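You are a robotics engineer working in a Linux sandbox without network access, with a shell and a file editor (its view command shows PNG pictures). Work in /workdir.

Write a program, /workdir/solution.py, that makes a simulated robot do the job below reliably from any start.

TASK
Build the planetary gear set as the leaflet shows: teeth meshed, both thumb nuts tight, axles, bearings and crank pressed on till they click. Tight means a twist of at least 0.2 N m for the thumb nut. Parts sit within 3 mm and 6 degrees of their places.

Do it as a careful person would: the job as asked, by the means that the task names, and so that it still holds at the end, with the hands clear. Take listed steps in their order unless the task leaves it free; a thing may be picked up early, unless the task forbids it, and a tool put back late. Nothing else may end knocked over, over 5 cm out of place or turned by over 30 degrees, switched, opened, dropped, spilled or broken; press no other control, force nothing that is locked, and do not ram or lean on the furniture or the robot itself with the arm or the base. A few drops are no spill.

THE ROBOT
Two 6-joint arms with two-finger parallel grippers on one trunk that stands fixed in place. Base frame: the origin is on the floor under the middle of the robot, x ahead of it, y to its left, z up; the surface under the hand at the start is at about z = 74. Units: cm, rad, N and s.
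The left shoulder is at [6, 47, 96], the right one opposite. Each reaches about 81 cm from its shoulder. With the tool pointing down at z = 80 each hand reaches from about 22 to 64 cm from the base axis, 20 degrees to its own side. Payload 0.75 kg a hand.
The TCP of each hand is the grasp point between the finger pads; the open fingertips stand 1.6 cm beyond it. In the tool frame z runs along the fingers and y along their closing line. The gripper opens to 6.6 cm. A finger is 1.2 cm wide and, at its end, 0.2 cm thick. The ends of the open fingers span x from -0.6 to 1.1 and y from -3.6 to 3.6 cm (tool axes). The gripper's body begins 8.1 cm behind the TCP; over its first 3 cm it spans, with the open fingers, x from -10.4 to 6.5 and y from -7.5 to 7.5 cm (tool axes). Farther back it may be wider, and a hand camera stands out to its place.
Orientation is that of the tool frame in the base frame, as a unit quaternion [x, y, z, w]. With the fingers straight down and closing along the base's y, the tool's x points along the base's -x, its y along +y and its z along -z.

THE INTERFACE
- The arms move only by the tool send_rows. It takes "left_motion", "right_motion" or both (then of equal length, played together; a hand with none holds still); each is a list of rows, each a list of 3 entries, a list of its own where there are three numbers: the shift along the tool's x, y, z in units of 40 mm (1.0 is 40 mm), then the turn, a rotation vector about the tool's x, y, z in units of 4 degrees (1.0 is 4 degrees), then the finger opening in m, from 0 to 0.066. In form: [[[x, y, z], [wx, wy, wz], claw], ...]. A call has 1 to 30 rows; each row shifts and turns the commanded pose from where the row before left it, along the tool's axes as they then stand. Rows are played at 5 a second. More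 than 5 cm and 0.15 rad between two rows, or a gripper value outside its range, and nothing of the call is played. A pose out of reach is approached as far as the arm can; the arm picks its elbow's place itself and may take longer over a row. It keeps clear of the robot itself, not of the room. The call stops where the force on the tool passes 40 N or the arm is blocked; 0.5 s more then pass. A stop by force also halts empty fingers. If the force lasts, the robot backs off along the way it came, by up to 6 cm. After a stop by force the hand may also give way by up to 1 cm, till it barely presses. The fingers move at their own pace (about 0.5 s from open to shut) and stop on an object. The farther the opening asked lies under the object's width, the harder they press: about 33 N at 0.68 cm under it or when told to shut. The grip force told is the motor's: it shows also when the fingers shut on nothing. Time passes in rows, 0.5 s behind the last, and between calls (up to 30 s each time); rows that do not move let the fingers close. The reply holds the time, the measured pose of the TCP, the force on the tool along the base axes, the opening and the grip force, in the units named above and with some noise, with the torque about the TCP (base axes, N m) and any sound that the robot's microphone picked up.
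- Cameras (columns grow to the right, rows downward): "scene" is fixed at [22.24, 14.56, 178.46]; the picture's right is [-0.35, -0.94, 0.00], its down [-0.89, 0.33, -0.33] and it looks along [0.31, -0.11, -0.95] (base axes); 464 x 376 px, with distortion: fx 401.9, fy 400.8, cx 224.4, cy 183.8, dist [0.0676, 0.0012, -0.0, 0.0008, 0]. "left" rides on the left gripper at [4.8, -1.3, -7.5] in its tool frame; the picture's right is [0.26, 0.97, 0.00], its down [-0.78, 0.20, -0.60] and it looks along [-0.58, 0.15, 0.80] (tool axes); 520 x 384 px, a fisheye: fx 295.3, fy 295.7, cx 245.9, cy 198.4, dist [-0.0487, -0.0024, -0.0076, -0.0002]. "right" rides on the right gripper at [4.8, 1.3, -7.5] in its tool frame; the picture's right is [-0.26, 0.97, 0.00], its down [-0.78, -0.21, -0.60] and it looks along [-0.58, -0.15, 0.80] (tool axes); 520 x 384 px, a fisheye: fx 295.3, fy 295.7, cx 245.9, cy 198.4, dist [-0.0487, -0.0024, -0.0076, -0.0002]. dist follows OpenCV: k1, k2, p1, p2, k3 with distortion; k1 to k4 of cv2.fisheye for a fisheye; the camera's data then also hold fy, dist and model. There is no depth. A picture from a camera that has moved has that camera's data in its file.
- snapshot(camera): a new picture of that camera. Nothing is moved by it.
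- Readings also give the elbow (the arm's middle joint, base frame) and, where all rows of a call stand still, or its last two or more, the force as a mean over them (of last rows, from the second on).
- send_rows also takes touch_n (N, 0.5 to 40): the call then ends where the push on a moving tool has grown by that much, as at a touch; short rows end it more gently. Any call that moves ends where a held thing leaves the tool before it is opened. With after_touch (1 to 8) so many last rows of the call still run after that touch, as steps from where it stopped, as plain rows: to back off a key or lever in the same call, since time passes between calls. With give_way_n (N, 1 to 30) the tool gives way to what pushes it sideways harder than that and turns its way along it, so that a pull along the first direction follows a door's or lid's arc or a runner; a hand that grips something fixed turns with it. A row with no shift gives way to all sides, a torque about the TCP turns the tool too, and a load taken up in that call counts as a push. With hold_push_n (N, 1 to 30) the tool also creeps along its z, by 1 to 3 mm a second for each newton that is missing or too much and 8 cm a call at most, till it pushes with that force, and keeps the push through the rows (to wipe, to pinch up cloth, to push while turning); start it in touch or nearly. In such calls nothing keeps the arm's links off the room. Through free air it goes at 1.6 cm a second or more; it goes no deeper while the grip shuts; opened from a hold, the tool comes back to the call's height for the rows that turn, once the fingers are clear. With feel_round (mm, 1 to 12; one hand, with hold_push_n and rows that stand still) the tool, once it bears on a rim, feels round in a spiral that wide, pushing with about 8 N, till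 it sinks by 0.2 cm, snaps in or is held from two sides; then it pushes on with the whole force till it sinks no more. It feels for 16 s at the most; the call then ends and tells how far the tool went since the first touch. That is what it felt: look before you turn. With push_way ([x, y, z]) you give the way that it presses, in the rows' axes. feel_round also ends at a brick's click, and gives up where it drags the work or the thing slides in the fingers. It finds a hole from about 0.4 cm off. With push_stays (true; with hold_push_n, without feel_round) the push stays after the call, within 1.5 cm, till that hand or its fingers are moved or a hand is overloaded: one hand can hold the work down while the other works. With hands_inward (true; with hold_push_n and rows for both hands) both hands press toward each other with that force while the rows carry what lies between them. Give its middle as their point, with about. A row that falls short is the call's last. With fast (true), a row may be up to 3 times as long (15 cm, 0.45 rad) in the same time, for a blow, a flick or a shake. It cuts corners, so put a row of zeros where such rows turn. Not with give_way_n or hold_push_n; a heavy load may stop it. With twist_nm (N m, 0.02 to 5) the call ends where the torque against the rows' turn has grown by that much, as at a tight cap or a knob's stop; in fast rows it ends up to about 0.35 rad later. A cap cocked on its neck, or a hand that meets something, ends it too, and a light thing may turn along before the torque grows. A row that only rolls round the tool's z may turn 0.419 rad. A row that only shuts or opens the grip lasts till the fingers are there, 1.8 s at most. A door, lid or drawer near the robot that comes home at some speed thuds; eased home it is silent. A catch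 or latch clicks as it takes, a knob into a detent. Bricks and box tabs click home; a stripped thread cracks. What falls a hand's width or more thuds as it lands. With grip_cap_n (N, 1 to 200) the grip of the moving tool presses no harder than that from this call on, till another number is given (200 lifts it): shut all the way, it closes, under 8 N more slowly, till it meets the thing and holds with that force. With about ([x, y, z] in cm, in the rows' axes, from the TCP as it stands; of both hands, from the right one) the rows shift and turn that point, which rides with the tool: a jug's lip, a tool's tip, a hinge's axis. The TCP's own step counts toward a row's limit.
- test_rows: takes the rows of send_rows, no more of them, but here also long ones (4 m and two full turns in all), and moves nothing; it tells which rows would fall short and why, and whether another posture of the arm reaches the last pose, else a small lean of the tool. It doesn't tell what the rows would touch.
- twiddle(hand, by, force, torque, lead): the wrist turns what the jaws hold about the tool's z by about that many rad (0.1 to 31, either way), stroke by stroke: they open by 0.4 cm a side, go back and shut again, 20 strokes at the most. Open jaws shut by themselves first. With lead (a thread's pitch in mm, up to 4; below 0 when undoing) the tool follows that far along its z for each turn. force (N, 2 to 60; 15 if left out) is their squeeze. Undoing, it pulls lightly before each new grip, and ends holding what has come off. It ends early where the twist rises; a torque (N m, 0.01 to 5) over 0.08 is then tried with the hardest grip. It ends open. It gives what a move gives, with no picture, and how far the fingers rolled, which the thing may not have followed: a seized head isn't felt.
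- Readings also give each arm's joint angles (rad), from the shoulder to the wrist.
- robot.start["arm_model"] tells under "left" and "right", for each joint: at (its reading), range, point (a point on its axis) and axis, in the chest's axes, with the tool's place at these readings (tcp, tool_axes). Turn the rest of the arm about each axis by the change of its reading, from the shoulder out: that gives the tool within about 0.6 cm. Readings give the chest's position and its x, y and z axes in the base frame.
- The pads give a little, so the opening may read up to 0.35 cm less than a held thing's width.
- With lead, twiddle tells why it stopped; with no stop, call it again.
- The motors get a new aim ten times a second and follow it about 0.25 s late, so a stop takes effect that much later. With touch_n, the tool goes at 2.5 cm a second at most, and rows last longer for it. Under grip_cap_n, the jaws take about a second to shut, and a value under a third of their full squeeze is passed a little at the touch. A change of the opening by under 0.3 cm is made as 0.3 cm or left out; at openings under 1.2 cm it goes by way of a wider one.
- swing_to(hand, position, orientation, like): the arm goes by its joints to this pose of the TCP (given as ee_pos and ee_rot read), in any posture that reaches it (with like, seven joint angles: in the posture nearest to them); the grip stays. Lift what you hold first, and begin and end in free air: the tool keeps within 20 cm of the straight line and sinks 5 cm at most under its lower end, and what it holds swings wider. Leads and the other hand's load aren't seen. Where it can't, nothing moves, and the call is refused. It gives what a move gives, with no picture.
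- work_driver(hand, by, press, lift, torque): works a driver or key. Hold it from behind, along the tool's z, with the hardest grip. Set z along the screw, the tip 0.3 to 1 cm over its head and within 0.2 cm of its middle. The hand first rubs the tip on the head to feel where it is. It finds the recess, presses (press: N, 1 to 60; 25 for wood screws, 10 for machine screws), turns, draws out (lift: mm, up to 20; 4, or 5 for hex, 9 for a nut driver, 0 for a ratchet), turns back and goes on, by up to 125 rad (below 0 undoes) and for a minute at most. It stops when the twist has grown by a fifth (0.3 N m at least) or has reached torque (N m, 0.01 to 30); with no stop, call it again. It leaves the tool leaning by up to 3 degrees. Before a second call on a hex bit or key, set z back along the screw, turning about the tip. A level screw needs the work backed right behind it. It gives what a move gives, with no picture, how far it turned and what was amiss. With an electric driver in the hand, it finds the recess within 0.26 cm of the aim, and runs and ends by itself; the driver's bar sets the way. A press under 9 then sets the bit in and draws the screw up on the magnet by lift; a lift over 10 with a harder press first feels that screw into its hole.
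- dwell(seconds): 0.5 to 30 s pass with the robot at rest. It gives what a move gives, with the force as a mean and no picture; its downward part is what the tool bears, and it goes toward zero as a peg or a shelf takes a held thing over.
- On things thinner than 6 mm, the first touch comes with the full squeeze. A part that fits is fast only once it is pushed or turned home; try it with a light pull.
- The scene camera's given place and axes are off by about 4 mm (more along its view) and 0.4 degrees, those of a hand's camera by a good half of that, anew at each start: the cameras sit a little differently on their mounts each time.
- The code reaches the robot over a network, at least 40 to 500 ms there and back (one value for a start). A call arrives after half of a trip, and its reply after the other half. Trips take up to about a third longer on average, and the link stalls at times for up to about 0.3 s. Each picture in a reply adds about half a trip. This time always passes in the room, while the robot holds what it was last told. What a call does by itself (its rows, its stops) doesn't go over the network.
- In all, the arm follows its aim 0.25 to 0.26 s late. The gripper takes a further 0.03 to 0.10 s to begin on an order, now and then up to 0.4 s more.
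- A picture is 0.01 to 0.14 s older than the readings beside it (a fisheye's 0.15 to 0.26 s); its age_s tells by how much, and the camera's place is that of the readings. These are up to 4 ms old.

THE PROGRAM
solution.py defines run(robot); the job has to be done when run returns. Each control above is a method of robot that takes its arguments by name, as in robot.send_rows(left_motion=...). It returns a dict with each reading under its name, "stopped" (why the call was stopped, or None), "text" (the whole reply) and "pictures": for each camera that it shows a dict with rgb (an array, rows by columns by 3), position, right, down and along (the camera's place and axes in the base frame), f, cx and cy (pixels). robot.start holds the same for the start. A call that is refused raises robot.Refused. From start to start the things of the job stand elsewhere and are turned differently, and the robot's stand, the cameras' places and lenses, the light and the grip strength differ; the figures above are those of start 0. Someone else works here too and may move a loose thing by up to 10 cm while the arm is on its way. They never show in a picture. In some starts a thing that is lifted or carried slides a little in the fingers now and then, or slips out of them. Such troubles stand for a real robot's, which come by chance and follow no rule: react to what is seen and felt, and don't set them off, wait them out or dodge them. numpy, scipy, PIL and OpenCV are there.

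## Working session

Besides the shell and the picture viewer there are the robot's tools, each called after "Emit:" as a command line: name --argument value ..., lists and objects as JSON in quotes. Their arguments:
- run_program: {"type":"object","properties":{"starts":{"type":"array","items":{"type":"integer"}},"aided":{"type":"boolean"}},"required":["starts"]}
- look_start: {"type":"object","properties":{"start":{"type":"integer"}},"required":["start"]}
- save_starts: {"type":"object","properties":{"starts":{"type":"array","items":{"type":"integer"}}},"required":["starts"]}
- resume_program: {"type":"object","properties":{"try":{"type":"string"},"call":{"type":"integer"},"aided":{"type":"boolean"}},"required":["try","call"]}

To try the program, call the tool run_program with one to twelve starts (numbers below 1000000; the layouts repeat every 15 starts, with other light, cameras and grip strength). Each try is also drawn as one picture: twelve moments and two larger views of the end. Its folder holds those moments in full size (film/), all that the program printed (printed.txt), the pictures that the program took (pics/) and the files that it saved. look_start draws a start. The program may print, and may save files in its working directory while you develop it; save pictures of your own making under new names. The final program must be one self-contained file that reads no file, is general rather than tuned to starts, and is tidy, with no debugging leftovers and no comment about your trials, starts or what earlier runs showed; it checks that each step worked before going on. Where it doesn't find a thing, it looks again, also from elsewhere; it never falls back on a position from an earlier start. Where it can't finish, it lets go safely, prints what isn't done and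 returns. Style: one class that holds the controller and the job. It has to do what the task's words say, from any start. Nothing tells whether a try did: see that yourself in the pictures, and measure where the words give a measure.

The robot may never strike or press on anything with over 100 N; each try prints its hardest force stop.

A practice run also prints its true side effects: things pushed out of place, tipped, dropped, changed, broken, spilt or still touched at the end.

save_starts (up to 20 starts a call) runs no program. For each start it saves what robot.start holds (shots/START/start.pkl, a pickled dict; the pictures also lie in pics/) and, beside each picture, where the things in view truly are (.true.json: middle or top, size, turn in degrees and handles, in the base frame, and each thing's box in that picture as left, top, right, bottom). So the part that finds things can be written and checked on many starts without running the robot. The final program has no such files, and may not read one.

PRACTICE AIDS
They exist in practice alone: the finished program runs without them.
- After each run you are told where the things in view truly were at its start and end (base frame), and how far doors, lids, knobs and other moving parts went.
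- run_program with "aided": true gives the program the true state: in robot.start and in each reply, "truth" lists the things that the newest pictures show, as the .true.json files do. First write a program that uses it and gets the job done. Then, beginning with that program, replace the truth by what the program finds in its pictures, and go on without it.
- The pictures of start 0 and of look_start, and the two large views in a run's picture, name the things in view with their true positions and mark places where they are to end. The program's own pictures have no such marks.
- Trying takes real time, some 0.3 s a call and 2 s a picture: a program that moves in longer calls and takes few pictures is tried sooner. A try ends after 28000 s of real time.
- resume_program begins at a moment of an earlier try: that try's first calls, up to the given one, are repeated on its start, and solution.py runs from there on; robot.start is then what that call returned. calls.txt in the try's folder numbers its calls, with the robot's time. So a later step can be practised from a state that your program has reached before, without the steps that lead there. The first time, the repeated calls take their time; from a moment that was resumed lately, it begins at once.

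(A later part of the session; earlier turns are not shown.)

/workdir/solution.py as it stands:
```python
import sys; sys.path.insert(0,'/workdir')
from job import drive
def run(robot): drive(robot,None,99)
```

```bash
cd /workdir; cat src/a_head.py src/b_shapes.py
```

```text
"""Builds the planetary gear set of the leaflet with two soft arms and their cameras.

Lengths are in cm, poses are 4 x 4 matrices in the base frame unless a name says otherwise.
"""
from types import SimpleNamespace

import cv2
import numpy as np
from scipy.linalg import block_diag
from scipy.optimize import least_squares
from scipy.spatial.transform import Rotation

TABLE = 74.0
# The corners of the area in which parts are looked for.
BENCH = np.array([[33.0, -66.0], [75.0, 56.0]])
# Places on the table that together show a hand its half of that area, with y counted toward its own side.
OUTLOOKS = ((48, 20), (48, 42), (62, 32), (44, 4), (62, 12), (60, 52), (68, 38))
UP = np.array([0.0, 0.0, 1.0])
SHOULDER = {"left": np.array([6.0, 47.0, 96.0]), "right": np.array([6.0, -47.0, 96.0])}
MIRROR = {"left": -1, "right": 1}
JOINT_LOW = np.array([-3.05, -1.81, 0.04, -3.05, -1.83, -3.05])
JOINT_HIGH = np.array([3.05, 1.22, 3.10, 3.05, 2.19, 3.05])
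# Half the range of commands over which friction keeps each joint still (rad).
DEAD_BAND = np.array([2.3, 14.0, 7.5, 3.5, 4.0, 4.0]) * 1e-3
# The joints' stiffness (N m per rad), and those that make fine moves: waist, shoulder, wrist and roll.
STIFFNESS = np.array([370.0, 370.0, 370.0, 130.0, 130.0, 130.0])
FINE_JOINTS = [0, 1, 4, 5]
# The middle of the fingers' ends in the tool frame, and their widest opening.
TIPS = np.array([0.3, 0.0, 1.7])
OPEN = 6.6
EXACT = 1e-4
# The fingertips travel at this height, above all that stands on the table.
SAFE = 87.0
# How far from its shoulder a hand works well with its fingers straight down.
UPRIGHT_REACH = 56.8
# How much wider than a part the fingers open to take it, and to leave it.
TAKING, LEAVING = 1.8, 1.0
# A part that leans by more degrees than this has to be turned up.
TOPPLED = 50
# Raised where a step has to be begun anew; a RuntimeError ends the job.
Mishap = InterruptedError


# ---------------------------------------------------------------- geometry

def rot_z(angle):
    c, s = np.cos(angle), np.sin(angle)
    return np.array([[c, -s, 0.0], [s, c, 0.0], [0.0, 0.0, 1.0]])


def rot_y(angle):
    c, s = np.cos(angle), np.sin(angle)
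    return np.array([[c, 0.0, s], [0.0, 1.0, 0.0], [-s, 0.0, c]])


def turn(vector):
    return Rotation.from_rotvec(vector).as_matrix()


def turn_vector(matrix):
    return Rotation.from_matrix(matrix).as_rotvec()


def pose(place, axes=None):
    out = np.eye(4)
    out[:3, 3] = place
    if axes is not None:
        out[:3, :3] = axes
    return out


def upright(x, y, z=TABLE, yaw=0.0):
    return pose([x, y, z], rot_z(yaw))


def inverse(frame):
    return pose(-frame[:3, 3] @ frame[:3, :3], frame[:3, :3].T)


def apply(frame, points):
    return np.asarray(points) @ frame[:3, :3].T + frame[:3, 3]


def shifted(frame, by):
    return pose(frame[:3, 3] + by, frame[:3, :3])


def raised(frame, height):
    return shifted(frame, height * UP)


def difference(goal, frame):
    """The shift and the turn, along the base's axes, that take frame to goal."""
    return np.r_[goal[:3, 3] - frame[:3, 3], turn_vector(goal[:3, :3] @ frame[:3, :3].T)]


def moved(frame, step):
    return pose(frame[:3, 3] + step[:3], turn(step[3:]) @ frame[:3, :3])


def bridged(start, end):
    """The poses from one to another, in steps that a row may take."""
    step = difference(end, start)
    only_rolls = np.allclose(start[:3, 2:], end[:3, 2:], rtol=0, atol=1e-9)
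    count = int(max(np.linalg.norm(step[:3]) / 4.8, np.linalg.norm(step[3:]) / (0.41 if only_rolls else 0.145))) + 1
    return [moved(start, step * (k + 1) / count) for k in range(count)]


def yaw_of(frame):
    return np.arctan2(frame[1, 0] - frame[0, 1], frame[0, 0] + frame[1, 1])


def lean_of(frame):
    """The angle between a frame's z and the vertical, in degrees."""
    return np.degrees(np.arccos(np.clip(frame[2, 2], -1, 1)))


def levelled(frame):
    return upright(*frame[:3, 3], yaw_of(frame))


def wrap(angle, period=2 * np.pi):
    return (angle + period / 2) % period - period / 2


def heading(angle):
    return np.array([np.cos(angle), np.sin(angle), 0.0])


def apart(a, b):
    """The level distance of two places."""
    return np.linalg.norm(np.asarray(a)[..., :2] - np.asarray(b)[..., :2], axis=-1)


def hand_pose(tips, azimuth, tilt=0.0):
    """The tool with its fingertips at a place, facing the azimuth and pointing ahead by the tilt."""
    axes = rot_z(azimuth) @ rot_y(np.pi - tilt)
    return pose(np.asarray(tips) - axes @ TIPS, axes)


def bearing(hand, place):
    x, y = np.asarray(place)[:2] - SHOULDER[hand][:2]
    return np.arctan2(y, x)


def arm_pose(hand, joints):
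    m = MIRROR[hand]
    waist = rot_z(m * joints[0])
    forearm = waist @ rot_y(joints[1] + joints[2])
    wrist = SHOULDER[hand] + waist @ rot_y(joints[1]) @ [5.955, 0.0, 30.0] + 30.0 * forearm[:, 2]
    axes = forearm @ rot_z(m * joints[3]) @ rot_y(joints[4]) @ rot_z(m * joints[5])
    return pose(wrist + 19.98 * axes[:, 2], axes)


def arm_joints(hand, tool):
    """The joints that reach a pose with elbow up and wrist bent down, or None."""
    m = MIRROR[hand]
    wrist = tool[:3, 3] - 19.98 * tool[:3, 2] - SHOULDER[hand]
    upper, crook = np.hypot(5.955, 30.0), np.arctan2(5.955, 30.0)
    cosine = (wrist @ wrist - upper ** 2 - 30.0 ** 2) / (2 * upper * 30.0)
    if abs(cosine) > 1:
        return None
    elbow, waist = np.arccos(cosine), np.arctan2(wrist[1], wrist[0])
    pitch = (np.arctan2(np.hypot(wrist[0], wrist[1]), wrist[2])
             - np.arctan2(30.0 * np.sin(elbow), upper + 30.0 * cosine))
    rest = (rot_z(waist) @ rot_y(pitch + elbow)).T @ tool[:3, :3]
    return np.array([m * waist, pitch - crook, elbow + crook, m * np.arctan2(rest[1, 2], rest[0, 2]),
                     np.arccos(np.clip(rest[2, 2], -1, 1)), m * np.arctan2(rest[2, 1], -rest[2, 0])])


def strain_of(joints):
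    """Nothing for a posture well away from the joints' ends and from straight ones; endless for one too near."""
    if joints is None:
        return np.inf
    slack = min(joints[2] - 0.5, joints[4] - 0.2, 1.7 - abs(joints[3]),
                np.min(joints - JOINT_LOW) - 0.05, np.min(JOINT_HIGH - joints + [0, 0.15, 0, 0, 0, 0]) - 0.2)
    return np.inf if slack < 0 or joints[1] > JOINT_HIGH[1] - 0.06 else 6 * max(0.28 - slack, 0)


# ---------------------------------------------------------------- the parts

def circle(radius, x=0.0, y=0.0, count=36):
    angle = np.arange(count) * 2 * np.pi / count
    return np.c_[x + radius * np.cos(angle), y + radius * np.sin(angle)]


def polygon(corners, spacing):
    corners = np.asarray(corners, float)
    sides = zip(corners, np.roll(corners, -1, axis=0))
    return np.vstack([np.linspace(a, b, max(1, round(np.linalg.norm(b - a) / spacing)), endpoint=False)
                      for a, b in sides])


def rectangle(half_x, half_y, spacing):
    return polygon([[half_x, half_y], [-half_x, half_y], [-half_x, -half_y], [half_x, -half_y]], spacing)


def toothed(count, flank, spacing):
    """A gear's outline with a tooth on the x axis; flank lists (radius, half width) from root to tip."""
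    flank = np.asarray(flank, float)
    tooth = np.vstack([flank * [1, -1], flank[::-1]])
    return polygon(np.vstack([tooth @ rot_z(2 * np.pi * k / count)[:2, :2].T for k in range(count)]), spacing)


def shape(colour, solids, marks=()):
    """A part as the cameras see it, standing on z = 0.

    Solids are prisms (outlines, bottom, top) of one colour. Marks are level outlines
    (points, height, colour) with that colour on their left.
    """
    return {"colour": colour, "solids": solids, "marks": list(marks),
            "radius": max(np.linalg.norm(lines[0], axis=1).max() for lines, _, _ in solids),
            "height": max(top for _, _, top in solids)}


PLATE_TOP = 1.8
POST_TOP = 7.8
SHAFT_TOP = 8.7
# The foot of the crank's peg in the crank's frame.
PEG = np.array([1.8, 0.0, 1.6])
# How far the plate may seem to have moved between two looks (a covariance).
PLATE_DOUBT = np.diag(np.square([0.3, 0.3, 0.15, 0.01, 0.01, 0.02]))
PLATE_CORNERS = np.array([[9.8, 7.2], [-9.8, 7.2], [-9.8, -7.2], [9.8, -7.2]])
# The plate follows a post that is pulled as a trailer of this length does.
TRAIL = 24.0
POSTS = np.array([[8.0, 0.0, 0.0], [-8.0, 0.0, 0.0]])
AXLES = np.array([[3.6, 0.0, 0.0], [-3.6, 0.0, 0.0], [0.0, 3.6, 0.0], [0.0, -3.6, 0.0]])
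# The leaflet's steps: each part, where its foot sits on the plate, and the height at which it starts onto that seat.
STEPS = [("bearing", 1.2 * UP, PLATE_TOP), *[("axle", at + 0.6 * UP, PLATE_TOP) for at in AXLES],
         ("ring", PLATE_TOP * UP, PLATE_TOP), *[("planet", at + 1.9 * UP, 4.8) for at in AXLES],
         ("sun", 1.3 * UP, 1.9), *[("sleeve", at + PLATE_TOP * UP, POST_TOP) for at in POSTS],
         ("bridge", 5.2 * UP, POST_TOP), ("bearing", 5.6 * UP, SHAFT_TOP),
         *[("nut", at + 6.2 * UP, POST_TOP) for at in POSTS], ("collar", 6.3 * UP, SHAFT_TOP),
         ("crank", 7.5 * UP, SHAFT_TOP), ("knob", 9.1 * UP, 9.9)]
# The parts that click home: the opening of the fingertips that press on them, and the height of the face they press.
PRESSED = {"bearing": (1.35, 0.7), "axle": (0.0, 1.32), "crank": (0.0, 1.6), "knob": (0.0, 2.8)}
# How far above its seat a part may seem to stand that is home, or only needs to be pressed or screwed home.
HOME = 0.35
PLAY = {"bearing": 0.8, "axle": 0.9, "crank": 0.9, "knob": 0.8, "nut": 1.2, "sun": 0.15}
# How far above its seat a nut starts onto its thread, and how far it sinks for each rad.
THREAD, LEAD = 0.75, 0.125 / (2 * np.pi)
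# The twist (N m), beyond the wrist's own friction, at which a nut is safely tighter than asked.
TIGHT = 0.3
# The parts that are told by their colour, the large ones first; axles and bearings are found by their rack.
KIT = {"plate": 1, "ring": 1, "bridge": 1, "sun": 1, "crank": 1, "planet": 4, "knob": 1, "collar": 1, "nut": 2,
       "sleeve": 2}
# The parts that are put aside when they come nearer than CLEAR to the plate's way.
SMALL = ("crank", "knob", "collar", "nut", "sleeve")
CLEAR = 1.6
# Where the parts stand in their rack, whose x runs along the row of axles.
RACK = {"axle": [[x, 0.0, 0.2] for x in (6.3, 2.1, -2.1, -6.3)], "sun": [[-4.8, -4.6, 0.8]],
        "bearing": [[1.2, -4.6, 2.2], [6.2, -4.6, 2.2]]}
# How far above its foot each part is taken, and its width there.
GRIPS = {"bearing": (0.4, 2.2), "axle": (1.9, 0.8), "ring": (0.5, 1.3), "planet": (1.7, 1.8), "sun": (2.25, 1.8),
         "sleeve": (1.9, 1.8), "bridge": (0.35, 3.2), "nut": (0.55, 2.75), "collar": (0.45, 1.55),
         "crank": (0.55, 5.25), "knob": (1.7, 1.5), "post": (3.3, 0.8)}
# Where in the tool frame a nut's foot is held for screwing, so that the fingertips stay clear of the bridge.
NUT_FOOT = (TIPS[2] + 0.6) * UP
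TOOTH_PITCH = {"ring": np.pi / 18, "planet": np.pi / 6, "sun": np.pi / 6, "nut": np.pi / 5}
# The parts that keep some play on the plate, so that they can't tell where it is.
PLAYING = ("ring", "planet", "sun", "nut", "knob")
# The angles (degrees) by which a part's axis may lean where it has come to rest, besides upright.
LEANS = {"axle": (95,), "sleeve": (90,), "knob": (90,), "collar": (90,), "nut": (90, 180), "bearing": (25, 90),
         "planet": (126,), "sun": (32, 106), "crank": (30, 55)}
# The room that a part takes up, as rounded blocks: x, y, half length, half width, rounding, top.
BULKS = {"plate": [(0, 0, 9.8, 7.2, 0, PLATE_TOP), (8, 0, 0, 0, 0.4, POST_TOP), (-8, 0, 0, 0, 0.4, POST_TOP)],
         "bridge": [(0, 0, 9.4, 1.6, 0, 1.0)], "rack": [(0, -2.3, 8.5, 4.5, 0, 1.4)],
         "axle": [(0, 0, 0, 0, 0.65, 1.45), (0, 0, 0, 0, 0.4, 4.2)],
         "planet": [(0, 0, 0, 0, 2.0, 1.1), (0, 0, 0, 0, 0.9, 2.6)],
         "sun": [(0, 0, 0, 0, 2.0, 1.9), (0, 0, 0, 0, 0.9, 2.9), (0, 0, 0, 0, 0.4, 7.4)]}
PINION = toothed(12, [[1.44, .21], [1.8, .14], [2.0, .04]], 0.16)
SUN_BODY = [([PINION], 1.0, 1.9), ([circle(0.9)], 1.9, 2.9)]
SEAL = [(circle(0.94), 0.7, "dark"), (circle(0.6, count=20)[::-1], 0.7, "dark")]
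AXLE_CORE = [([circle(0.37, count=16)], 0.05, 4.15), ([circle(0.62, count=24)], 1.2, 1.32)]
SHAPES = {
    "plate": shape("grey", [([rectangle(9.8, 7.2, 0.45)], 0.4, PLATE_TOP)]),
    "post": shape("any", [([circle(0.4, count=16)], PLATE_TOP, POST_TOP - 0.1)]),
    "shaft": shape("any", [([circle(0.4, count=16)], 2.9, 7.3)]),
    "bearing": shape(None, [([circle(1.1)], 0, 0.7)], SEAL),
    "axle": shape(None, [([circle(0.4, count=16)], 0, 4.2), ([circle(0.65, count=24)], 1.2, 1.32)],
                  [(circle(0.65, count=24), 1.32, "steel"), (circle(0.39, count=16), 4.12, "steel")]),
    "set axle": shape(None, [([circle(0.4, count=16)], 0, 4.2), ([circle(0.65, count=24)], 1.2, 1.32)],
                      [(circle(0.65, count=24), 1.32, "any"), (circle(0.37, count=16), 4.16, "any")]),
    "lying axle": shape("steel", AXLE_CORE),
    "lying set axle": shape("white", AXLE_CORE),
    "held axle": shape("any", [([circle(0.4, count=24)], 0.05, 1.5), ([circle(0.65, count=32)], 1.2, 1.32)],
                       [(circle(0.33, count=16), 4.2, "any")]),
    "ring": shape("blue", [([circle(6.6, count=120), toothed(36, [[5.72, .27], [5.2, .03]], 0.3)[::-1]], 0, 1.4)]),
    "planet": shape("yellow", [([PINION], 0, 1.1), ([circle(0.89)], 1.1, 2.6)],
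                    [(circle(0.42, count=20), 2.6, "dark")]),
    "sun": shape("red", SUN_BODY),
    "set sun": shape("red", SUN_BODY, [(circle(0.37, count=16), 7.35, "any")]),
    "sleeve": shape("white", [([circle(0.9)], 0.08, 3.36)], [(circle(0.44, count=20), 3.36, "dark")]),
    "bridge": shape("orange", [([rectangle(9.4, 1.6, 0.4)], 0, 1.0)],
                    [(circle(0.445, x, 0, 14), 1.0, "dark") for x, _, _ in POSTS]),
    "nut": shape("dark", [([circle(np.tile([1.41, 1.36, 1.32, 1.32, 1.36], 10), count=50)], 0.5, 1.4)],
                 [(circle(0.63, count=20)[::-1], 1.35, "dark")]),
    "collar": shape("green", [([circle(0.78)], 0, 1.05)], [(circle(0.42, count=20), 1.05, "dark")]),
    "crank": shape("green", [([circle(2.61, count=60)], 0.3, 1.6)]),
    "knob": shape("purple", [([circle(0.7)], 0.05, 1.3), ([circle(0.77)], 1.3, 2.55), ([circle(0.6)], 2.55, 2.8)]),
}


def new_part(kind, frame):
    return SimpleNamespace(kind=kind, frame=frame, held=None,
                           seated=False, built=False, lost=False, strayed=False, fast=False)


def blocks_of(part):
    rows = BULKS.get(part.kind) or [(0, 0, 0, 0, SHAPES[part.kind]["radius"], SHAPES[part.kind]["height"])]
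    return [(inverse(part.frame @ upright(x, y, top)), [half_x, half_y], rounding)
            for x, y, half_x, half_y, rounding, top in rows]


def clearance(points, parts):
    """How far points stay from the table and from parts; a gap above them counts fourfold."""
    least = 4 * (points[:, 2].min() - TABLE)
    for part in parts:
        for to_top, half, rounding in blocks_of(part):
            local = apply(to_top, points)
            beside = np.linalg.norm(np.maximum(np.abs(local[:, :2]) - half, 0), axis=1) - rounding
            least = min(least, np.maximum(beside, 4 * local[:, 2]).min())
    return least


def room(kind, frame, parts):
    """How far a part's outline at a frame stays from those of other parts."""
    line = SHAPES[kind]["solids"][0][0][0]
    points = apply(frame, np.c_[np.vstack([line, 0.5 * line, [[0, 0]]]), np.zeros(2 * len(line) + 1)])
    return min([99.0] + [np.linalg.norm(np.maximum(np.abs(apply(to_top, points)[:, :2]) - half, 0), axis=1).min()
                         - rounding for part in parts for to_top, half, rounding in blocks_of(part)[:1]])


def outline_on_table(part):
    """Points round the room that a part takes up, and how far it reaches beyond them."""
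    to_top, half, rounding = blocks_of(part)[0]
    line = rectangle(*half, 2.0) if any(half) else np.zeros((1, 2))
    return apply(inverse(to_top), np.c_[line, np.zeros(len(line))])[:, :2], rounding


def plate_points(states, points):
    """Where points of the plate are at each of its states (x, y, yaw), all as complex numbers."""
    return (states[..., :1] + 1j * states[..., 1:2]) + np.exp(1j * states[..., 2:]) * (points[:, 0] + 1j * points[:, 1])


def plate_gap(states, part):
    """How far the plate stays from a part, over the states along the second last axis."""
    points, rounding = outline_on_table(part)
    local = (points @ [1, 1j] - (states[..., :1] + 1j * states[..., 1:2])) * np.exp(-1j * states[..., 2:])
    beyond = np.abs([local.real, local.imag]).T - PLATE_CORNERS[0]
    return (np.linalg.norm(np.maximum(beyond, 0), axis=-1) + np.minimum(beyond.max(axis=-1), 0)).T.min(axis=(-1, -2)) - rounding


def pulled(states, side, goal):
    """The plate's states on its way while the post on one side (1 or -1) is pulled straight to a goal."""
    arm = side * POSTS[0, 0]
    yaw = states[:, 2]
    post = states[:, 0] + 1j * states[:, 1] + arm * np.exp(1j * yaw)
    step, way = (goal - post) / 6, []
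    for _ in range(6):
        post, yaw = post + step, yaw + side * (step * np.exp(-1j * yaw)).imag / TRAIL
        middle = post - arm * np.exp(1j * yaw)
        way.append(np.c_[middle.real, middle.imag, yaw])
    return np.stack(way, axis=1)


def holds_of(kind, tilt, off_middle):
    """The ways to hold a part with the fingers at a tilt to its axis, as its pose in the tool frame."""
    spots, height = [(0, 0)], GRIPS[kind][0] + 0.3 * abs(np.sin(tilt))
    if kind == "ring":
        spots = [(0, 5.9), (0, -5.9)]
    elif kind == "post":
        spots = [(1.6 * np.sin(tilt), 0)]
    elif kind == "bridge" and off_middle:
        spots = [(x, 0) for x in (0, 3, -3)]
    elif abs(tilt) > np.radians(41):
        spots = [(min(0.2 * GRIPS[kind][1], 0.4) * np.sin(tilt), 0)]
    elif kind == "nut":
        spots = [(-TIPS[0], 0)]
    return [inverse(hand_pose([x, y, height], 0, tilt)) for x, y in spots]


def nearest_turn(part, frame, standing):
    """A part's frame, turned about its own axis as near to another frame as leaves it the same to the fingers."""
    own = levelled(part.frame) if standing else part.frame
    yaw = yaw_of(inverse(own) @ frame)
    return own @ upright(0, 0, 0, yaw - wrap(yaw, np.pi) if part.kind == "bridge" else yaw)


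def surface_of(kind):
    """The corners of a part's solids."""
    return np.vstack([np.c_[lines[0], np.full(len(lines[0]), z)]
                      for lines, *ends in SHAPES[kind]["solids"] for z in ends])


def attitudes(kind):
    """The axes with which a part may come to rest."""
    if kind == "bridge":
        return [rot_z(yaw) for yaw in np.radians(np.arange(0, 180, 4))]
    phases = [rot_z(TOOTH_PITCH[kind] * k / 3) for k in range(3)] if kind in TOOTH_PITCH else [np.eye(3)]
    return phases + [rot_z(yaw) @ rot_y(np.radians(lean)) for lean in LEANS.get(kind, ())
                     for yaw in np.radians(np.arange(0, 360 if lean < 180 else 36, 12))]


def ground(places, parts):
    """The height of what a thing would lie on at each of the places."""
    heights = np.full(len(places), TABLE)
    for part in parts:
        for to_top, half, rounding in blocks_of(part):
            local = apply(to_top, np.c_[places, np.zeros(len(places))])
            inside = np.linalg.norm(np.maximum(np.abs(local[:, :2]) - half, 0), axis=1) <= rounding
            if max(*half, rounding) > 1.5:
                heights[inside] = np.maximum(heights[inside], inverse(to_top)[2, 3])
    return heights


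def resting(kind, frame):
    """A part's frame, lowered or raised till the part touches the table."""
    if lean_of(frame) < 4:
        return raised(frame, TABLE - frame[2, 3])
    return raised(frame, TABLE - apply(frame, surface_of(kind))[:, 2].min())


def yaws_of(kind):
    """The turns about its axis that leave a part the same to the fingers."""
    return [0, np.pi] if kind == "bridge" else np.radians(np.arange(0, 360, 10))


def finger_sections(opening, side):
    """The corners of one finger's cross-sections from its end to its root, in the tool frame."""
    sections = [(0.0, -0.2, 0.82, 0.1), (2.5, -1.1, 1.3, 1.35), (5.0, -2.1, 2.0, 2.55), (5.8, -2.4, 2.85, 2.85),
                (6.6, -2.7, 3.1, 3.0), (7.5, -2.6, 2.6, 3.0), (9.3, -2.1, 2.1, 3.0)]
    return np.array([[[x, side * (opening / 2 + y), 1.6 - depth]
                      for x, y in ((back, .1 * depth), (front, .1 * depth), (front, outer), (back, outer))]
                     for depth, back, front, outer in sections])


def hand_points(hand, opening):
    """Points all over the fingers, the gripper's body and its camera, in the tool frame."""
    points = []
    for side in (1, -1):
        sections = finger_sections(opening, side)
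        rings = np.concatenate([np.linspace(sections, np.roll(sections, 1, axis=1), 4, endpoint=False)[k]
                                for k in range(4)], axis=1)
        points.append(np.linspace(rings[:-1], rings[1:], 3, endpoint=False).reshape(-1, 3))
    points.append([[x, y, -7.8] for x in (-2.5, 0, 2.5) for y in np.arange(-7.5, 7.6, 1.5)])
    points.append([[x, 1.3 * MIRROR[hand] + y, z] for x, z in ((4, -8), (5, -7.4), (6.4, -8.6)) for y in (-1, 0, 1)])
    points.append([[x, y, -10.5] for x in (-5, -8, -10.5) for y in (-2.5, 0, 2.5)])
    return np.vstack(points)


def finger_outline(hand):
    """Points and tangents on the edges of the open fingers' ends, in the tool frame."""
    points, tangents = [], []
    for side in (1, -1):
        near = side == MIRROR[hand]
        back, front = np.array([-0.2, -0.008, 1.616]), np.array([0.82, -0.008, 1.616])
        edges = [([1.18, 1.09, -0.384], front + [0, 0.136 * near, 0], 12), (front, back, 7),
                 (back, [-1.275, 0.294, -1.384], 14)]
        for start, end, count in edges:
            line = (np.linspace(start, end, count + 4)[2:-2] + [0, OPEN / 2, 0]) * [1, side, 1]
            points.append(line)
            tangents.append(np.tile(side * (line[1] - line[0]), (count, 1)))
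    return np.vstack(points), np.vstack(tangents)
```

```bash
cd /workdir; cat job.py; cat res.sh; cat brief.sh; ls runs | grep 043; for s in 30 48 78 36 41; do echo "== $s"; grep -n -B6 "MISHAP the plate" runs/043_start$s/say.txt | cut -c1-200; done
```

```text
"""Dev driver: whole job with checkpoints; FROM=(run,ck) resumes."""
import sys; sys.path.insert(0,'/workdir')
from gear import *
from devrun import *
import traceback,time
def drive(robot,FROM=None,upto=99):
    if FROM is None: b=GearSetBuilder(Proxy(robot)); first=-2
    else: b=restore(GearSetBuilder,robot,*FROM); first={'setup':-1,'site':0}.get(FROM[1]); first=int(FROM[1])+1 if first is None else first
    if FROM: mend(b)
    tracer(b); t0=time.time(); k=first
    try:
        for k in range(first,min(len(STEPS),upto)):
            say('=====',k,STEPS[k][0] if k>=0 else '',b.robot.n,round(time.time()-t0))
            if k==-2:
                b.set_up(); checkpoint(b,'setup'); say('front',b.front,b.scene_error)
                for p in b.parts: say(p.kind,p.frame[:2,3],round(np.degrees(yaw_of(p.frame))))
            elif k==-1: b.bring_plate_near(); checkpoint(b,'site')
            else: b.do_step(*STEPS[k]); checkpoint(b,str(k))
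        b.park(); print('DONE',b.robot.n,round(time.time()-t0)); say('DONE')
    except Exception as e:
        say(traceback.format_exc()); say('FAILED',k,repr(e)); print('FAILED',k,repr(e),b.robot.n,round(time.time()-t0))
        for c in ('scene',b.working or 'right'): b.robot.snapshot(camera=c)
#!/bin/bash
# res.sh RUN CK [upto]: write solution.py that resumes; prints the call number
cd /workdir; python3 build.py
cat > solution.py <<F
import sys; sys.path.insert(0,'/workdir')
from job import drive
def run(robot): drive(robot,$( [ -n "$1" ] && echo "('$1','$2')" || echo None ),${3:-99})
F
[ -n "$1" ] && grep "CHECKPOINT $2 " runs/$1*/say.txt; python3 -c "import job"
#!/bin/bash
grep -v '^    rub\|^    spot\|^    stock\|^CHECK\|^    slide \|^    press \|^    joints\|File\|^ *[~^]' /workdir/runs/$1*/say.txt | cut -c1-${2:-150}
043_start30
043_start32
043_start34
043_start36
043_start38
043_start41
043_start42
043_start43
043_start44
043_start48
043_start63
043_start78
== 30
618-    tight 23.0 [-1.9 -1.1  9.1] 66.94 
619-    tight 23.0 [-1.9 -0.4  8.7] 66.84 
620-    tight 37.0 [ 1.2 -0.3 12.2] 66.73 
621-    tight 42.0 [-0.8 -0.8  8.9] 66.73 
622-    spot plate 0.23 41 [ 2.6  1.7 -0. ] [-0.  -0.2 -0.8] [0.3 0.2 0.5] 
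623-    spot plate 0.5 114 [  5.8 -13.4   0.3] [ 0.1  0.1 -5.1] [0.2 0.3 0.6] 
624:    MISHAP the plate isn't where it was 
== 48
814-    stroke 40.54 [80.3  0.3 68.4] 1.4 [ 0.5 -0.5 -1. ] -21.0 stopped in row 2 (right hand): the torque grew by the amount asked; the commanded pose is now the measured one
815-    tight 40.0 [ 0.3 -0.4 14. ] 68.06 
816-    tight 47.0 [ 2.1  0.4 14.7] 67.95 
817-    trued right -25.85 [ 1.5 -4.6 -5.1  2.1  2.   0.5] 
818-    spot plate 0.2 34 [2.  0.6 1.8] [ 0.  -0.7 -0.1] [0.3 0.3 0.4] 
819-    spot plate 0.21 48 [  6.9 -12.4  -1. ] [-0.5 -1.8 -3.2] [0.3 0.3 0.6] 
820:    MISHAP the plate isn't where it was 
--
869-    tight 17.0 [ 1.   1.5 13.9] 68.2 
870-    tight 36.0 [ 0.9  1.8 13.1] 68.1 
871-    tight 38.0 [ 3.6  3.2 13.6] 68.0 
872-    trued right -43.58 [-1.6 -6.7 -3.  -4.9  1.8 -0.5] 
873-    spot plate 0.22 52 [-2.6 -1.5  0.1] [-0.1  0.3 -1.7] [0.3 0.3 0.7] 
874-    spot plate 0.34 80 [-8.1  8.5 -3.5] [ 4.3  1.8 -0.1] [0.5 0.2 0.6] 
875:    MISHAP the plate isn't where it was 
== 78
654-    tight 31.0 [ 0.7  0.4 13.3] 67.03 
655-    tight 32.0 [ 0.4  1.  11.9] 67.03 
656-    tight 37.0 [ 3.1  1.6 13.8] 66.93 
657-    trued right -34.97 [-4.6 -9.3  3.3  5.7 -7.8 -6.9] 
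658-    spot plate 0.29 49 [-1.   0.5  2.5] [-0.7  0.4 -1. ] [0.2 0.2 0.4] 
659-    spot plate 0.32 75 [  9.8 -24.2  -5.6] [-6.7 -1.5 -5.2] [0.2 0.4 0.4] 
660:    MISHAP the plate isn't where it was 
== 36
643-    tight 20.0 [ 8.1  3.7 11.2] 66.77 
644-    tight 34.0 [8.1 2.9 9.3] 66.77 
645-    tight 46.0 [4.1 1.2 8.7] 66.67 
646-    trued right -40.76 [-0.5 -4.4 -0.8  1.1  2.8 -0.8] 
647-    spot plate 0.38 98 [ 3.3  0.7 -0.3] [ 0.6  0.5 -0.8] [0.3 0.3 0.5] 
648-    spot plate 0.37 95 [ 1.9 -0.2 -0.7] [-0.3  1.8 -1.2] [0.2 0.2 0.5] 
649:    MISHAP the plate isn't where it was 
--
688-    tight 27.0 [ 2.   0.9 13.6] 68.24 
689-    tight 29.0 [-0.2 -1.9 12.8] 68.14 
690-    tight 34.0 [ 0.7 -0.2 13.6] 68.14 
691-    tight 34.0 [ 1.6 -1.4 13.8] 67.84 
692-    spot plate 0.33 105 [4.  4.3 1.7] [-0.2 -0.2 -0.7] [0.4 0.3 0.5] 
693-    spot plate 0.33 106 [2.9 5.8 5.9] [ 0.2 -1.5  0.4] [0.4 0.2 0.5] 
694:    MISHAP the plate isn't where it was 
== 41
614-    tight 27.0 [-3.8 -2.7 16.3] 68.07 
615-    tight 41.0 [-0.3 -2.2 16.5] 67.54 
616-    tight 45.0 [-1.1 -1.9 17.4] 67.36 
617-    trued right -50.19 [ 0.9 -3.7 -4.  -0.6  4.9  1.2] 
618-    spot plate 0.23 41 [ 3.8 -2.4 -1.1] [ 0.2 -0.9 -1.2] [0.2 0.3 0.4] 
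619-    spot plate 0.22 39 [ 4.2 -2.3 -1.1] [ 0.4 -1.3 -1.4] [0.3 0.5 0.5] 
620:    MISHAP the plate isn't where it was 
--
661-    tight 32.0 [-3.8 -3.3 12.2] 66.61 
662-    tight 35.0 [-2.7 -3.  12.1] 66.62 
663-    tight 38.0 [-0.5 -1.1 14.9] 66.43 
664-    trued right -23.03 [ -4.1 -13.5   7.1   3.2  -4.   -4.6] 
665-    spot plate 0.21 50 [ 0.6 -2.3 -1. ] [-1.   0.  -0.4] [0.4 0.2 0.5] 
666-    spot plate 0.36 89 [10.7  0.1  6. ] [-0.1 -2.3 -0.5] [0.5 0.5 0.8] 
667:    MISHAP the plate isn't where it was 
```

```bash
cd /workdir; for s in 30 48 78 36 41; do echo "== $s"; grep -A10 "MISHAP the plate" runs/043_start$s/say.txt | cut -c1-160 | grep -v stock; done | head -120
```

```text
== 30
    MISHAP the plate isn't where it was 
    spot plate 0.87 327 [8.7 0.4 0. ] [-0.3  0.1 -5.4] [0.3 0.2 0.5] 
    spot plate 0.88 334 [ 0.  -0.  -0.1] [-0.   0.  -0.1] [0.2 0.2 0.5] 
CHECKPOINT 15 1035
===== 16 nut 1035 1792
    fetch nut 8.0 
    spot nut 1.0 80 [ 1.2 -3.2 -0.6] [-0.1 -0.1 -1.7] 
    spot nut 0.96 77 [ 0.7  0.1 -1.6] [-0.   0.  -0.6] 
    gripped nut [-0.2  0.2  0.2] 2.56 0.0 
    spot plate 0.86 174 [ 0.6  0.2 -1.1] [-0.3  0.  -0.3] [0.2 0.2 0.4] 
    held nut 1.0 55 [-0.4 -0.2 -0.5] [ 0.1  0.9 -0.1] 1.0 55 [-0.4 -0.2 -0.5] [ 0.1  0.8 -0.2] 0.14 8 [0.2 0.8 6.5] [-0.3 -0.4 -7.8] 
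== 48
    MISHAP the plate isn't where it was 
    spot plate 0.79 298 [11.8 -1.6 -0.3] [-0.1  0.  -6.4] [0.3 0.2 0.6] 
    spot plate 0.85 327 [-0.1  0.  -0.1] [-0.   0.2 -0.4] [0.3 0.2 0.5] 
CHECKPOINT 15 1326
===== 16 nut 1326 2494
    fetch nut 8.0 
    spot nut 1.0 80 [ 1.5 -3.2 -1.3] [ 0.  -0.1  0. ] 
    spot nut 0.94 75 [ 0.7 -0.1 -1.4] [-0.   0.  -0.5] 
    gripped nut [-0.7 -0.4 -0.5] 2.62 0.0 
    spot plate 0.84 178 [ 0.3 -0.3 -0.7] [-0.3  0.1 -0.4] [0.3 0.2 0.4] 
    held nut 0.98 55 [-0.2 -0.2 -0.4] [-0.1  1.2  0.7] 0.98 55 [-0.3 -0.3 -0.3] [-0.1  1.1  0.8] 0.98 55 [-0.4 -0.3 -0.2] [-0.1  0.9  0.9] 
--
    MISHAP the plate isn't where it was 
    spot plate 0.32 114 [-7.5  3.8  1. ] [ 0.1 -0.2 -2.6] [0.3 0.3 0.8] 
    spot plate 0.18 52 [ -5.6 -11.2  -0.7] [0.1 0.4 0.6] [0.4 0.3 0.9] 
    spot plate 0.32 106 [-7.7  4.7 -0.9] [ 0.4  0.5 -1.2] [0.4 0.3 0.8] 
    spot plate 0.16 50 [ -1.1 -16.9  -2.6] [-0.8  0.8 -1.6] [0.4 0.3 0.7] 
    spot plate 0.78 269 [-7.1  4.6 -0.7] [ 0.4  0.1 -0.7] [0.2 0.2 0.7] 
    spot plate 0.78 265 [ 0.   0.1 -0.2] [0.1 0.  0. ] [0.2 0.2 0.7] 
CHECKPOINT 16 1451
===== 17 collar 1451 2933
    fetch collar 7.56 
    spot collar 0.97 66 [-0.2 -1.8 -0.2] [-0.1 -0.1  0. ] 
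== 78
    MISHAP the plate isn't where it was 
    spot plate 0.89 294 [ 6.4  1.3 -0.7] [-0.2 -0.1 -5.7] [0.2 0.2 0.5] 
    spot plate 0.87 287 [ 0.1  0.  -0.2] [-0.  0. -0.] [0.2 0.2 0.5] 
CHECKPOINT 15 1072
===== 16 nut 1072 1710
    fetch nut 8.0 
    spot nut 1.0 80 [ 1.5 -3.4 -1.3] [ 0.  -0.1 -0.8] 
    spot nut 0.94 75 [ 0.7  0.1 -1.5] [-0.1 -0.  36.2] 
    gripped nut [2.  0.  0.7] 2.55 0.0 
    spot plate 0.83 205 [ 1.2  0.4 -1.5] [-0.  -0.2 -0.1] [0.2 0.1 0.3] 
    held nut 1.0 56 [-0.3 -0.2  0.2] [-0.2  0.8 -0.1] 1.0 56 [-0.3 -0.2  0.3] [-0.2  0.7 -0.1] 1.0 56 [-0.4 -0.2  0.4] [-0.2  0.6  0.1] 
== 36
    MISHAP the plate isn't where it was 
    spot plate 0.82 255 [ 2.8 -0.7 -0.3] [-0.3  0.1 -5.2] [0.3 0.2 0.7] 
    spot plate 0.83 259 [ 0.1 -0.  -0.2] [-0.1  0.  -0. ] [0.3 0.2 0.7] 
CHECKPOINT 15 1093
===== 16 nut 1093 1958
    fetch nut 8.0 
    spot nut 1.0 85 [ 0.1 -0.5 -0.1] [-0.  -0.1 -1. ] 
    spot nut 0.93 79 [ 0.7  0.1 -1.8] [-0.   0.  -0.1] 
    gripped nut [-0.   0.7 -0.2] 2.6 0.0 
    spot plate 0.8 223 [ 0.3 -0.3 -0.9] [-0.3  0.2 -0.2] [0.2 0.1 0.2] 
    held nut 1.0 56 [-0.6 -0.5 -0.2] [ 0.3  0.3 -0.7] 1.0 56 [-0.7 -0.5 -0.1] [ 0.3  0.2 -0.6] 0.2 13 [0.3 0.7 5.6] [-0.8 -1.1 -4.3] 
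--
    MISHAP the plate isn't where it was 
    spot plate 0.81 263 [5.  4.3 0.4] [ 0.  -0.2  6.4] [0.3 0.2 0.7] 
    spot plate 0.8 260 [ 0. -0.  0.] [-0. -0. -0.] [0.3 0.2 0.7] 
CHECKPOINT 16 1199
===== 17 collar 1199 2382
    fetch collar 7.73 
    spot collar 0.99 67 [ 0.9  0.4 -0.2] [ 0.  -0.1 -0. ] 
    spot collar 0.94 64 [-0.  -0.7  0.3] [-0.1  0.  -0. ] 
    gripped collar [-0.1  0.7 -0.9] 1.39 0.0 
    spot plate 0.76 165 [0.6 0.  0.6] [-0.1 -0.4 -0.3] [0.2 0.1 0.3] 
    held collar 0.55 23 [ 0.2 -0.   0.2] [-0.1  0.8  0. ] 0.57 24 [-0.2 -0.2  1.4] [0.9 0.9 0. ] 0.52 22 [-0.7 -0.2  2.2] [0.5 0.8 0. ] 
== 41
    MISHAP the plate isn't where it was 
    spot plate 0.31 114 [ 8.3 -2.7  0.3] [ 0.3 -0.8 -0.6] [0.4 0.4 0.7] 
    spot plate 0.21 81 [  1.3 -14.6  -0.9] [-0.1  0.1  2. ] [0.4 0.4 0.8] 
    spot plate 0.3 102 [ 6.5 -3.4  1.4] [0.  0.1 0.1] [0.5 0.4 0.7] 
    spot plate 0.33 129 [  2.  -14.2   0.5] [ 0.3  0.5 -1.1] [0.3 0.4 0.7] 
    spot plate 0.86 319 [ 7.3 -3.3 -0.1] [-0.1  0.3  0.1] [0.2 0.2 0.5] 
    spot plate 0.87 326 [ 0.   0.1 -0.1] [-0.   0.1  0. ] [0.2 0.2 0.5] 
CHECKPOINT 15 1053
===== 16 nut 1053 1736
    fetch nut 8.0 
    spot nut 1.0 80 [ 1.2 -2.5 -1.7] [-0.  -0.1  0.3] 
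--
    MISHAP the plate isn't where it was 
    spot plate 0.33 113 [10.1 -1.8  0.9] [ 0.1 -0.7  2.8] [0.4 0.3 0.7] 
    spot plate 0.34 118 [7.6 1.  0.4] [ 0.3  0.4 -3. ] [0.3 0.4 0.8] 
    spot plate 0.82 281 [ 8.7 -1.5  0.7] [0.2 0.6 1.4] [0.3 0.2 0.7] 
    spot plate 0.85 289 [ 0.   0.1 -0.1] [0.  0.1 0. ] [0.3 0.2 0.6] 
CHECKPOINT 16 1160
===== 17 collar 1160 2105
    fetch collar 7.29 
    spot collar 1.0 68 [ 0.6 -2.  -0.2] [-0.  -0.1 -0. ] 
    spot collar 0.97 66 [-0.2  0.2 -0.4] [-0.1 -0.1  0. ] 
    gripped collar [ 1.7 -0.1 -0.6] 1.44 8.0 
```

```bash
cd /workdir; for s in 38 43; do echo "== $s"; grep -n "=====\|MISHAP\|OFF\|lay \|spot ring\|gripped ring\|held ring" runs/043_start$s/say.txt | cut -c1-170 | sed -n 1,75p; done
```

```text
== 38
1:===== -2  0 0
59:    spot ring 0.8 194 [-0.4 -1.3  0.1] [ 0.2 -0.  -0.7] 
79:    spot ring 0.91 183 [-5.1 -5.5 -0.3] [-0.1 -0.   4.2] 
93:    spot ring 0.93 54 [8.3 5.  0.1] [-0.1 -0.   9.8] 
103:    spot ring 0.87 203 [0.  0.8 0.4] [-0.2 -0.1 -4.6] 
150:===== -1  68 98
207:===== 0 bearing 173 238
231:    OFF bearing [-0.1  0.2 -0.8] 
233:===== 1 axle 216 298
252:===== 2 axle 249 344
278:===== 3 axle 300 417
299:===== 4 axle 336 470
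326:===== 5 ring 389 547
329:    spot ring 0.88 159 [-0.9  2.3  1.7] [-0.1  0.1 -0.1] 
330:    spot ring 0.78 71 [ 0.6  0.6 -0.3] [-0.  -0.1  0.6] 
331:    gripped ring [ 1.4 -1.1  0.1] 1.32 8.0 
333:    spot ring 0.93 181 [-1.8 -0.9  1. ] [ 0.2  0.2 -1.2] 
334:    spot ring 0.83 77 [ 0.2  0.1 -0.3] [ 0.4  0.2 -0.3] 
335:    gripped ring [ 0.6  1.5 -0.2] 1.27 0.0 
337:    held ring 0.84 47 [ 0.4 -0.3 -0.7] [-0.7 -0.5 -0.5] 0.86 48 [ 0.3 -0.3 -0.4] [-0.6 -0.5 -0.4] 0.68 40 [ 0.5 -0.6  1. ] [ 1.1 -0.5 -0.4] 
339:    held ring 0.88 49 [ 0.1 -0.  -0.1] [0.1 0.4 0.1] 0.89 49 [ 0. -0.  0.] [-0.1  0.1  0. ] 0.8 45 [-0.1 -0.1  0.4] [0.1 0.2 0.2] 
340:    lay [ 0.3 -0.2  0.5] [ 0.3 -1.   5.9] 
342:    spot ring 0.91 246 [ 2.4 -3.   0.6] [-0.   0.1 -0.6] 
343:    OFF ring [2.9 2.4 0.6] 
344:    MISHAP the ring isn't home 
346:    spot ring 0.95 218 [0.4 0.6 0.3] [0.  0.1 0.2] 
347:    spot ring 0.86 134 [ 0.   0.2 -0.1] [ 0.1 -0.1 10.1] 
348:    gripped ring [1.8 0.5 0.4] 1.3 0.0 
350:    held ring 0.84 91 [0.1 0.1 0.2] [ 0.1 -0.1 -0.3] 0.84 92 [0.1 0.1 0.3] [ 0.2 -0.2 -0.3] 0.83 90 [0.1 0.1 0.3] [ 0.2 -0.3 -0.3] 
352:    held ring 0.92 98 [ 0.1  0.  -0.1] [-0.2 -0.1 -0.1] 0.93 100 [ 0.   0.  -0.1] [-0.1 -0.1 -0. ] 0.89 99 [ 0.   0.  -0.1] [-0.1 -0.2 -0.1] 
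353:    lay [-0.4 -0.4 -1.3] [-2.5 -2.7  9.5] 
355:    spot ring 0.94 258 [2.2 0.7 0.6] [-0.1 -0.  -0.2] 
356:    OFF ring [-0.7  2.2  0.6] 
357:    MISHAP the ring isn't home 
359:    spot ring 0.94 212 [0.5 0.6 0.4] [0.  0.1 0.1] 
360:    spot ring 0.88 143 [-0.1  0.2 -0.2] [-0.  -0.1  0.2] 
361:    gripped ring [ 0.6  0.7 -0.4] 1.3 0.0 
363:    held ring 0.89 96 [ 0.2  0.1 -0.2] [ 0.1 -0.1 -0. ] 0.91 98 [ 0.2  0.1 -0.1] [ 0.1 -0.1 -0. ] 0.84 98 [0.1 0.  0. ] [ 0.3 -0.4 -0.2] 
365:    held ring 0.85 95 [ 0.   0.  -0.1] [-0.2 -0.2 -0.4] 0.86 95 [ 0.   0.1 -0.1] [-0.2 -0.2 -0.3] 0.84 97 [ 0.  0. -0.] [-0.1 -0.2 -0.3] 
366:    lay [ 0.3  0.3 -1.2] [-1.2 -1.7 11.9] 
368:    spot ring 0.91 258 [ 0.5 -0.4  0.7] [-0.  -0.  -0.1] 
369:    OFF ring [0.4 0.5 0.7] 
371:===== 6 planet 513 704
384:    spot ring 0.73 113 [-0.1 -0.1  0.3] [ 0.2 -0.1 -0. ] 
396:    OFF planet [-0.2  0.1  0.5] 
398:===== 7 planet 572 774
411:    spot ring 0.86 119 [0.3 0.1 0. ] [-0.1  0.4  0.7] 
424:    OFF planet [0.1 0.  1.8] 
426:===== 8 planet 631 840
439:    spot ring 0.72 92 [ 0.1  0.  -0. ] [-0.1  0.2  9.6] 
451:    OFF planet [-0.1 -0.   0.8] 
453:===== 9 planet 692 910
466:    spot ring 0.94 122 [-0.4 -0.1  0.3] [-0.1 -0.6  9.5] 
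478:    OFF planet [-0.2 -0.   1.1] 
480:===== 10 sun 753 979
500:    OFF sun [ 0.1 -0.2 -0.1] 
502:===== 11 sleeve 786 1022
522:    OFF sleeve [-0.2 -0.1  0.3] 
524:===== 12 sleeve 820 1067
544:    OFF sleeve [-0.  -0.  -0.3] 
546:===== 13 bridge 854 1122
582:    OFF bridge [ 0.1 -0.1  0.1] 
584:===== 14 bearing 944 1242
611:    OFF bearing [ 0.3 -0.  -0.8] 
613:===== 15 nut 992 1364
651:    OFF nut [ 0.2 -0.  -0.9] 
653:===== 16 nut 1088 1756
692:    OFF nut [ 0.  -0.5 -0.6] 
694:===== 17 collar 1194 2115
712:    OFF collar [-0.6 -0.4  0.7] 
714:===== 18 crank 1228 2192
736:    OFF crank [-1.1 -0.6 -1.4] 
738:===== 19 knob 1266 2308
== 43
1:===== -2  0 0
63:    spot ring 0.81 158 [-6.8  3.7 -0.1] [ 0.1  0.  -1.2] 
79:    spot ring 0.92 178 [-1.8 -4.3 -1.2] [0.  0.1 4.4] 
92:    spot ring 0.92 77 [7.8 1.2 0.3] [-0.2 -0.   6.3] 
102:    spot ring 0.89 174 [-2.1  0.2 -0.7] [ 0.  -0.   7.7] 
146:===== -1  68 99
185:===== 0 bearing 171 246
209:    OFF bearing [-0.  -0.1 -0.3] 
211:===== 1 axle 211 305
232:===== 2 axle 246 361
258:===== 3 axle 286 423
279:===== 4 axle 321 479
297:===== 5 ring 354 525
300:    spot ring 0.93 222 [ 0.5  0.  -0.3] [-0.1  0.3 -0.3] 
301:    spot ring 0.86 139 [ 0.6 -0.5  0.1] [ 0.1 -0.  -0.3] 
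302:    gripped ring [ 0.8  0.7 -0.3] 1.28 0.0 
304:    spot ring 0.83 146 [-6.1  0.5  1.4] [0.1 0.3 0.2] 
305:    spot ring 0.78 63 [ 0.6 -0.  -0.2] [ 0.2  0.1 -0.5] 
306:    gripped ring [1.  1.7 1. ] 1.34 16.0 
308:    held ring 0.81 54 [ 1.6 -0.2 -0.5] [-1.1  0.  -1.2] 0.53 39 [ 0.8 -0.3  1.1] [-1.3 -0.5 -0.7] 0.55 40 [ 1.2 -0.8  3. ] [ 0.8 -1.1 -1.1] 
310:    held ring 0.77 51 [ 0.1 -0.1  0.1] [-0.1 -0.1 -0.1] 0.79 53 [ 0.2 -0.   0.1] [-0.  -0.4 -0. ] 0.53 39 [ 0.  -0.4  3.2] [ 2.  -1.1 -0.3] 
311:    lay [0.3 0.1 0.2] [-3.4 -0.6  3. ] 
313:    spot ring 0.91 240 [-1.2 -0.7  0.6] [-0.   0.1  1. ] 
314:    OFF ring [ 0.8 -1.1  0.6] 
316:===== 6 planet 416 607
329:    spot ring 0.86 132 [-0.1 -0.1  0.3] [ 0.3  0.  -0.1] 
344:    OFF planet [-0.1 -0.   0.8] 
346:===== 7 planet 476 686
359:    spot ring 0.84 129 [ 0.1 -0.   0.3] [-0.3  0.3 10.4] 
373:    OFF planet [-0.3  0.   0.9] 
375:===== 8 planet 536 767
388:    spot ring 0.76 110 [-0.   0.1  0.3] [ 0.2  0.  10. ] 
402:    OFF planet [0. 0. 1.] 
404:===== 9 planet 597 844
417:    spot ring 0.88 139 [-0.3  0.1  0.1] [-0.  -0.4  9.6] 
430:    OFF planet [-0.  -0.1  1.2] 
432:===== 10 sun 658 920
455:    OFF sun [ 0.3 -0.3 -0.5] 
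457:===== 11 sleeve 693 980
477:    OFF sleeve [0.6 0.2 0.7] 
479:===== 12 sleeve 726 1038
498:    OFF sleeve [-0.1 -0.2 -0.1] 
500:===== 13 bridge 759 1101
505:    MISHAP the bridge isn't where it was 
546:    OFF bridge [ 0.2 -0.   1.2] 
548:===== 14 bearing 889 1289
575:    OFF bearing [ 0.2 -0.1 -0.9] 
577:===== 15 nut 935 1406
616:    OFF nut [ 0.3  0.3 -0.7] 
618:===== 16 nut 1036 1828
658:    OFF nut [ 0.2 -0.7 -0.1] 
660:===== 17 collar 1136 2172
677:    OFF collar [-0.2 -0.1  0.8] 
679:===== 18 crank 1170 2263
703:    OFF crank [-1.1 -0.5 -0.9] 
705:===== 19 knob 1215 2414
737:    MISHAP the knob doesn't go onto its seat 
```

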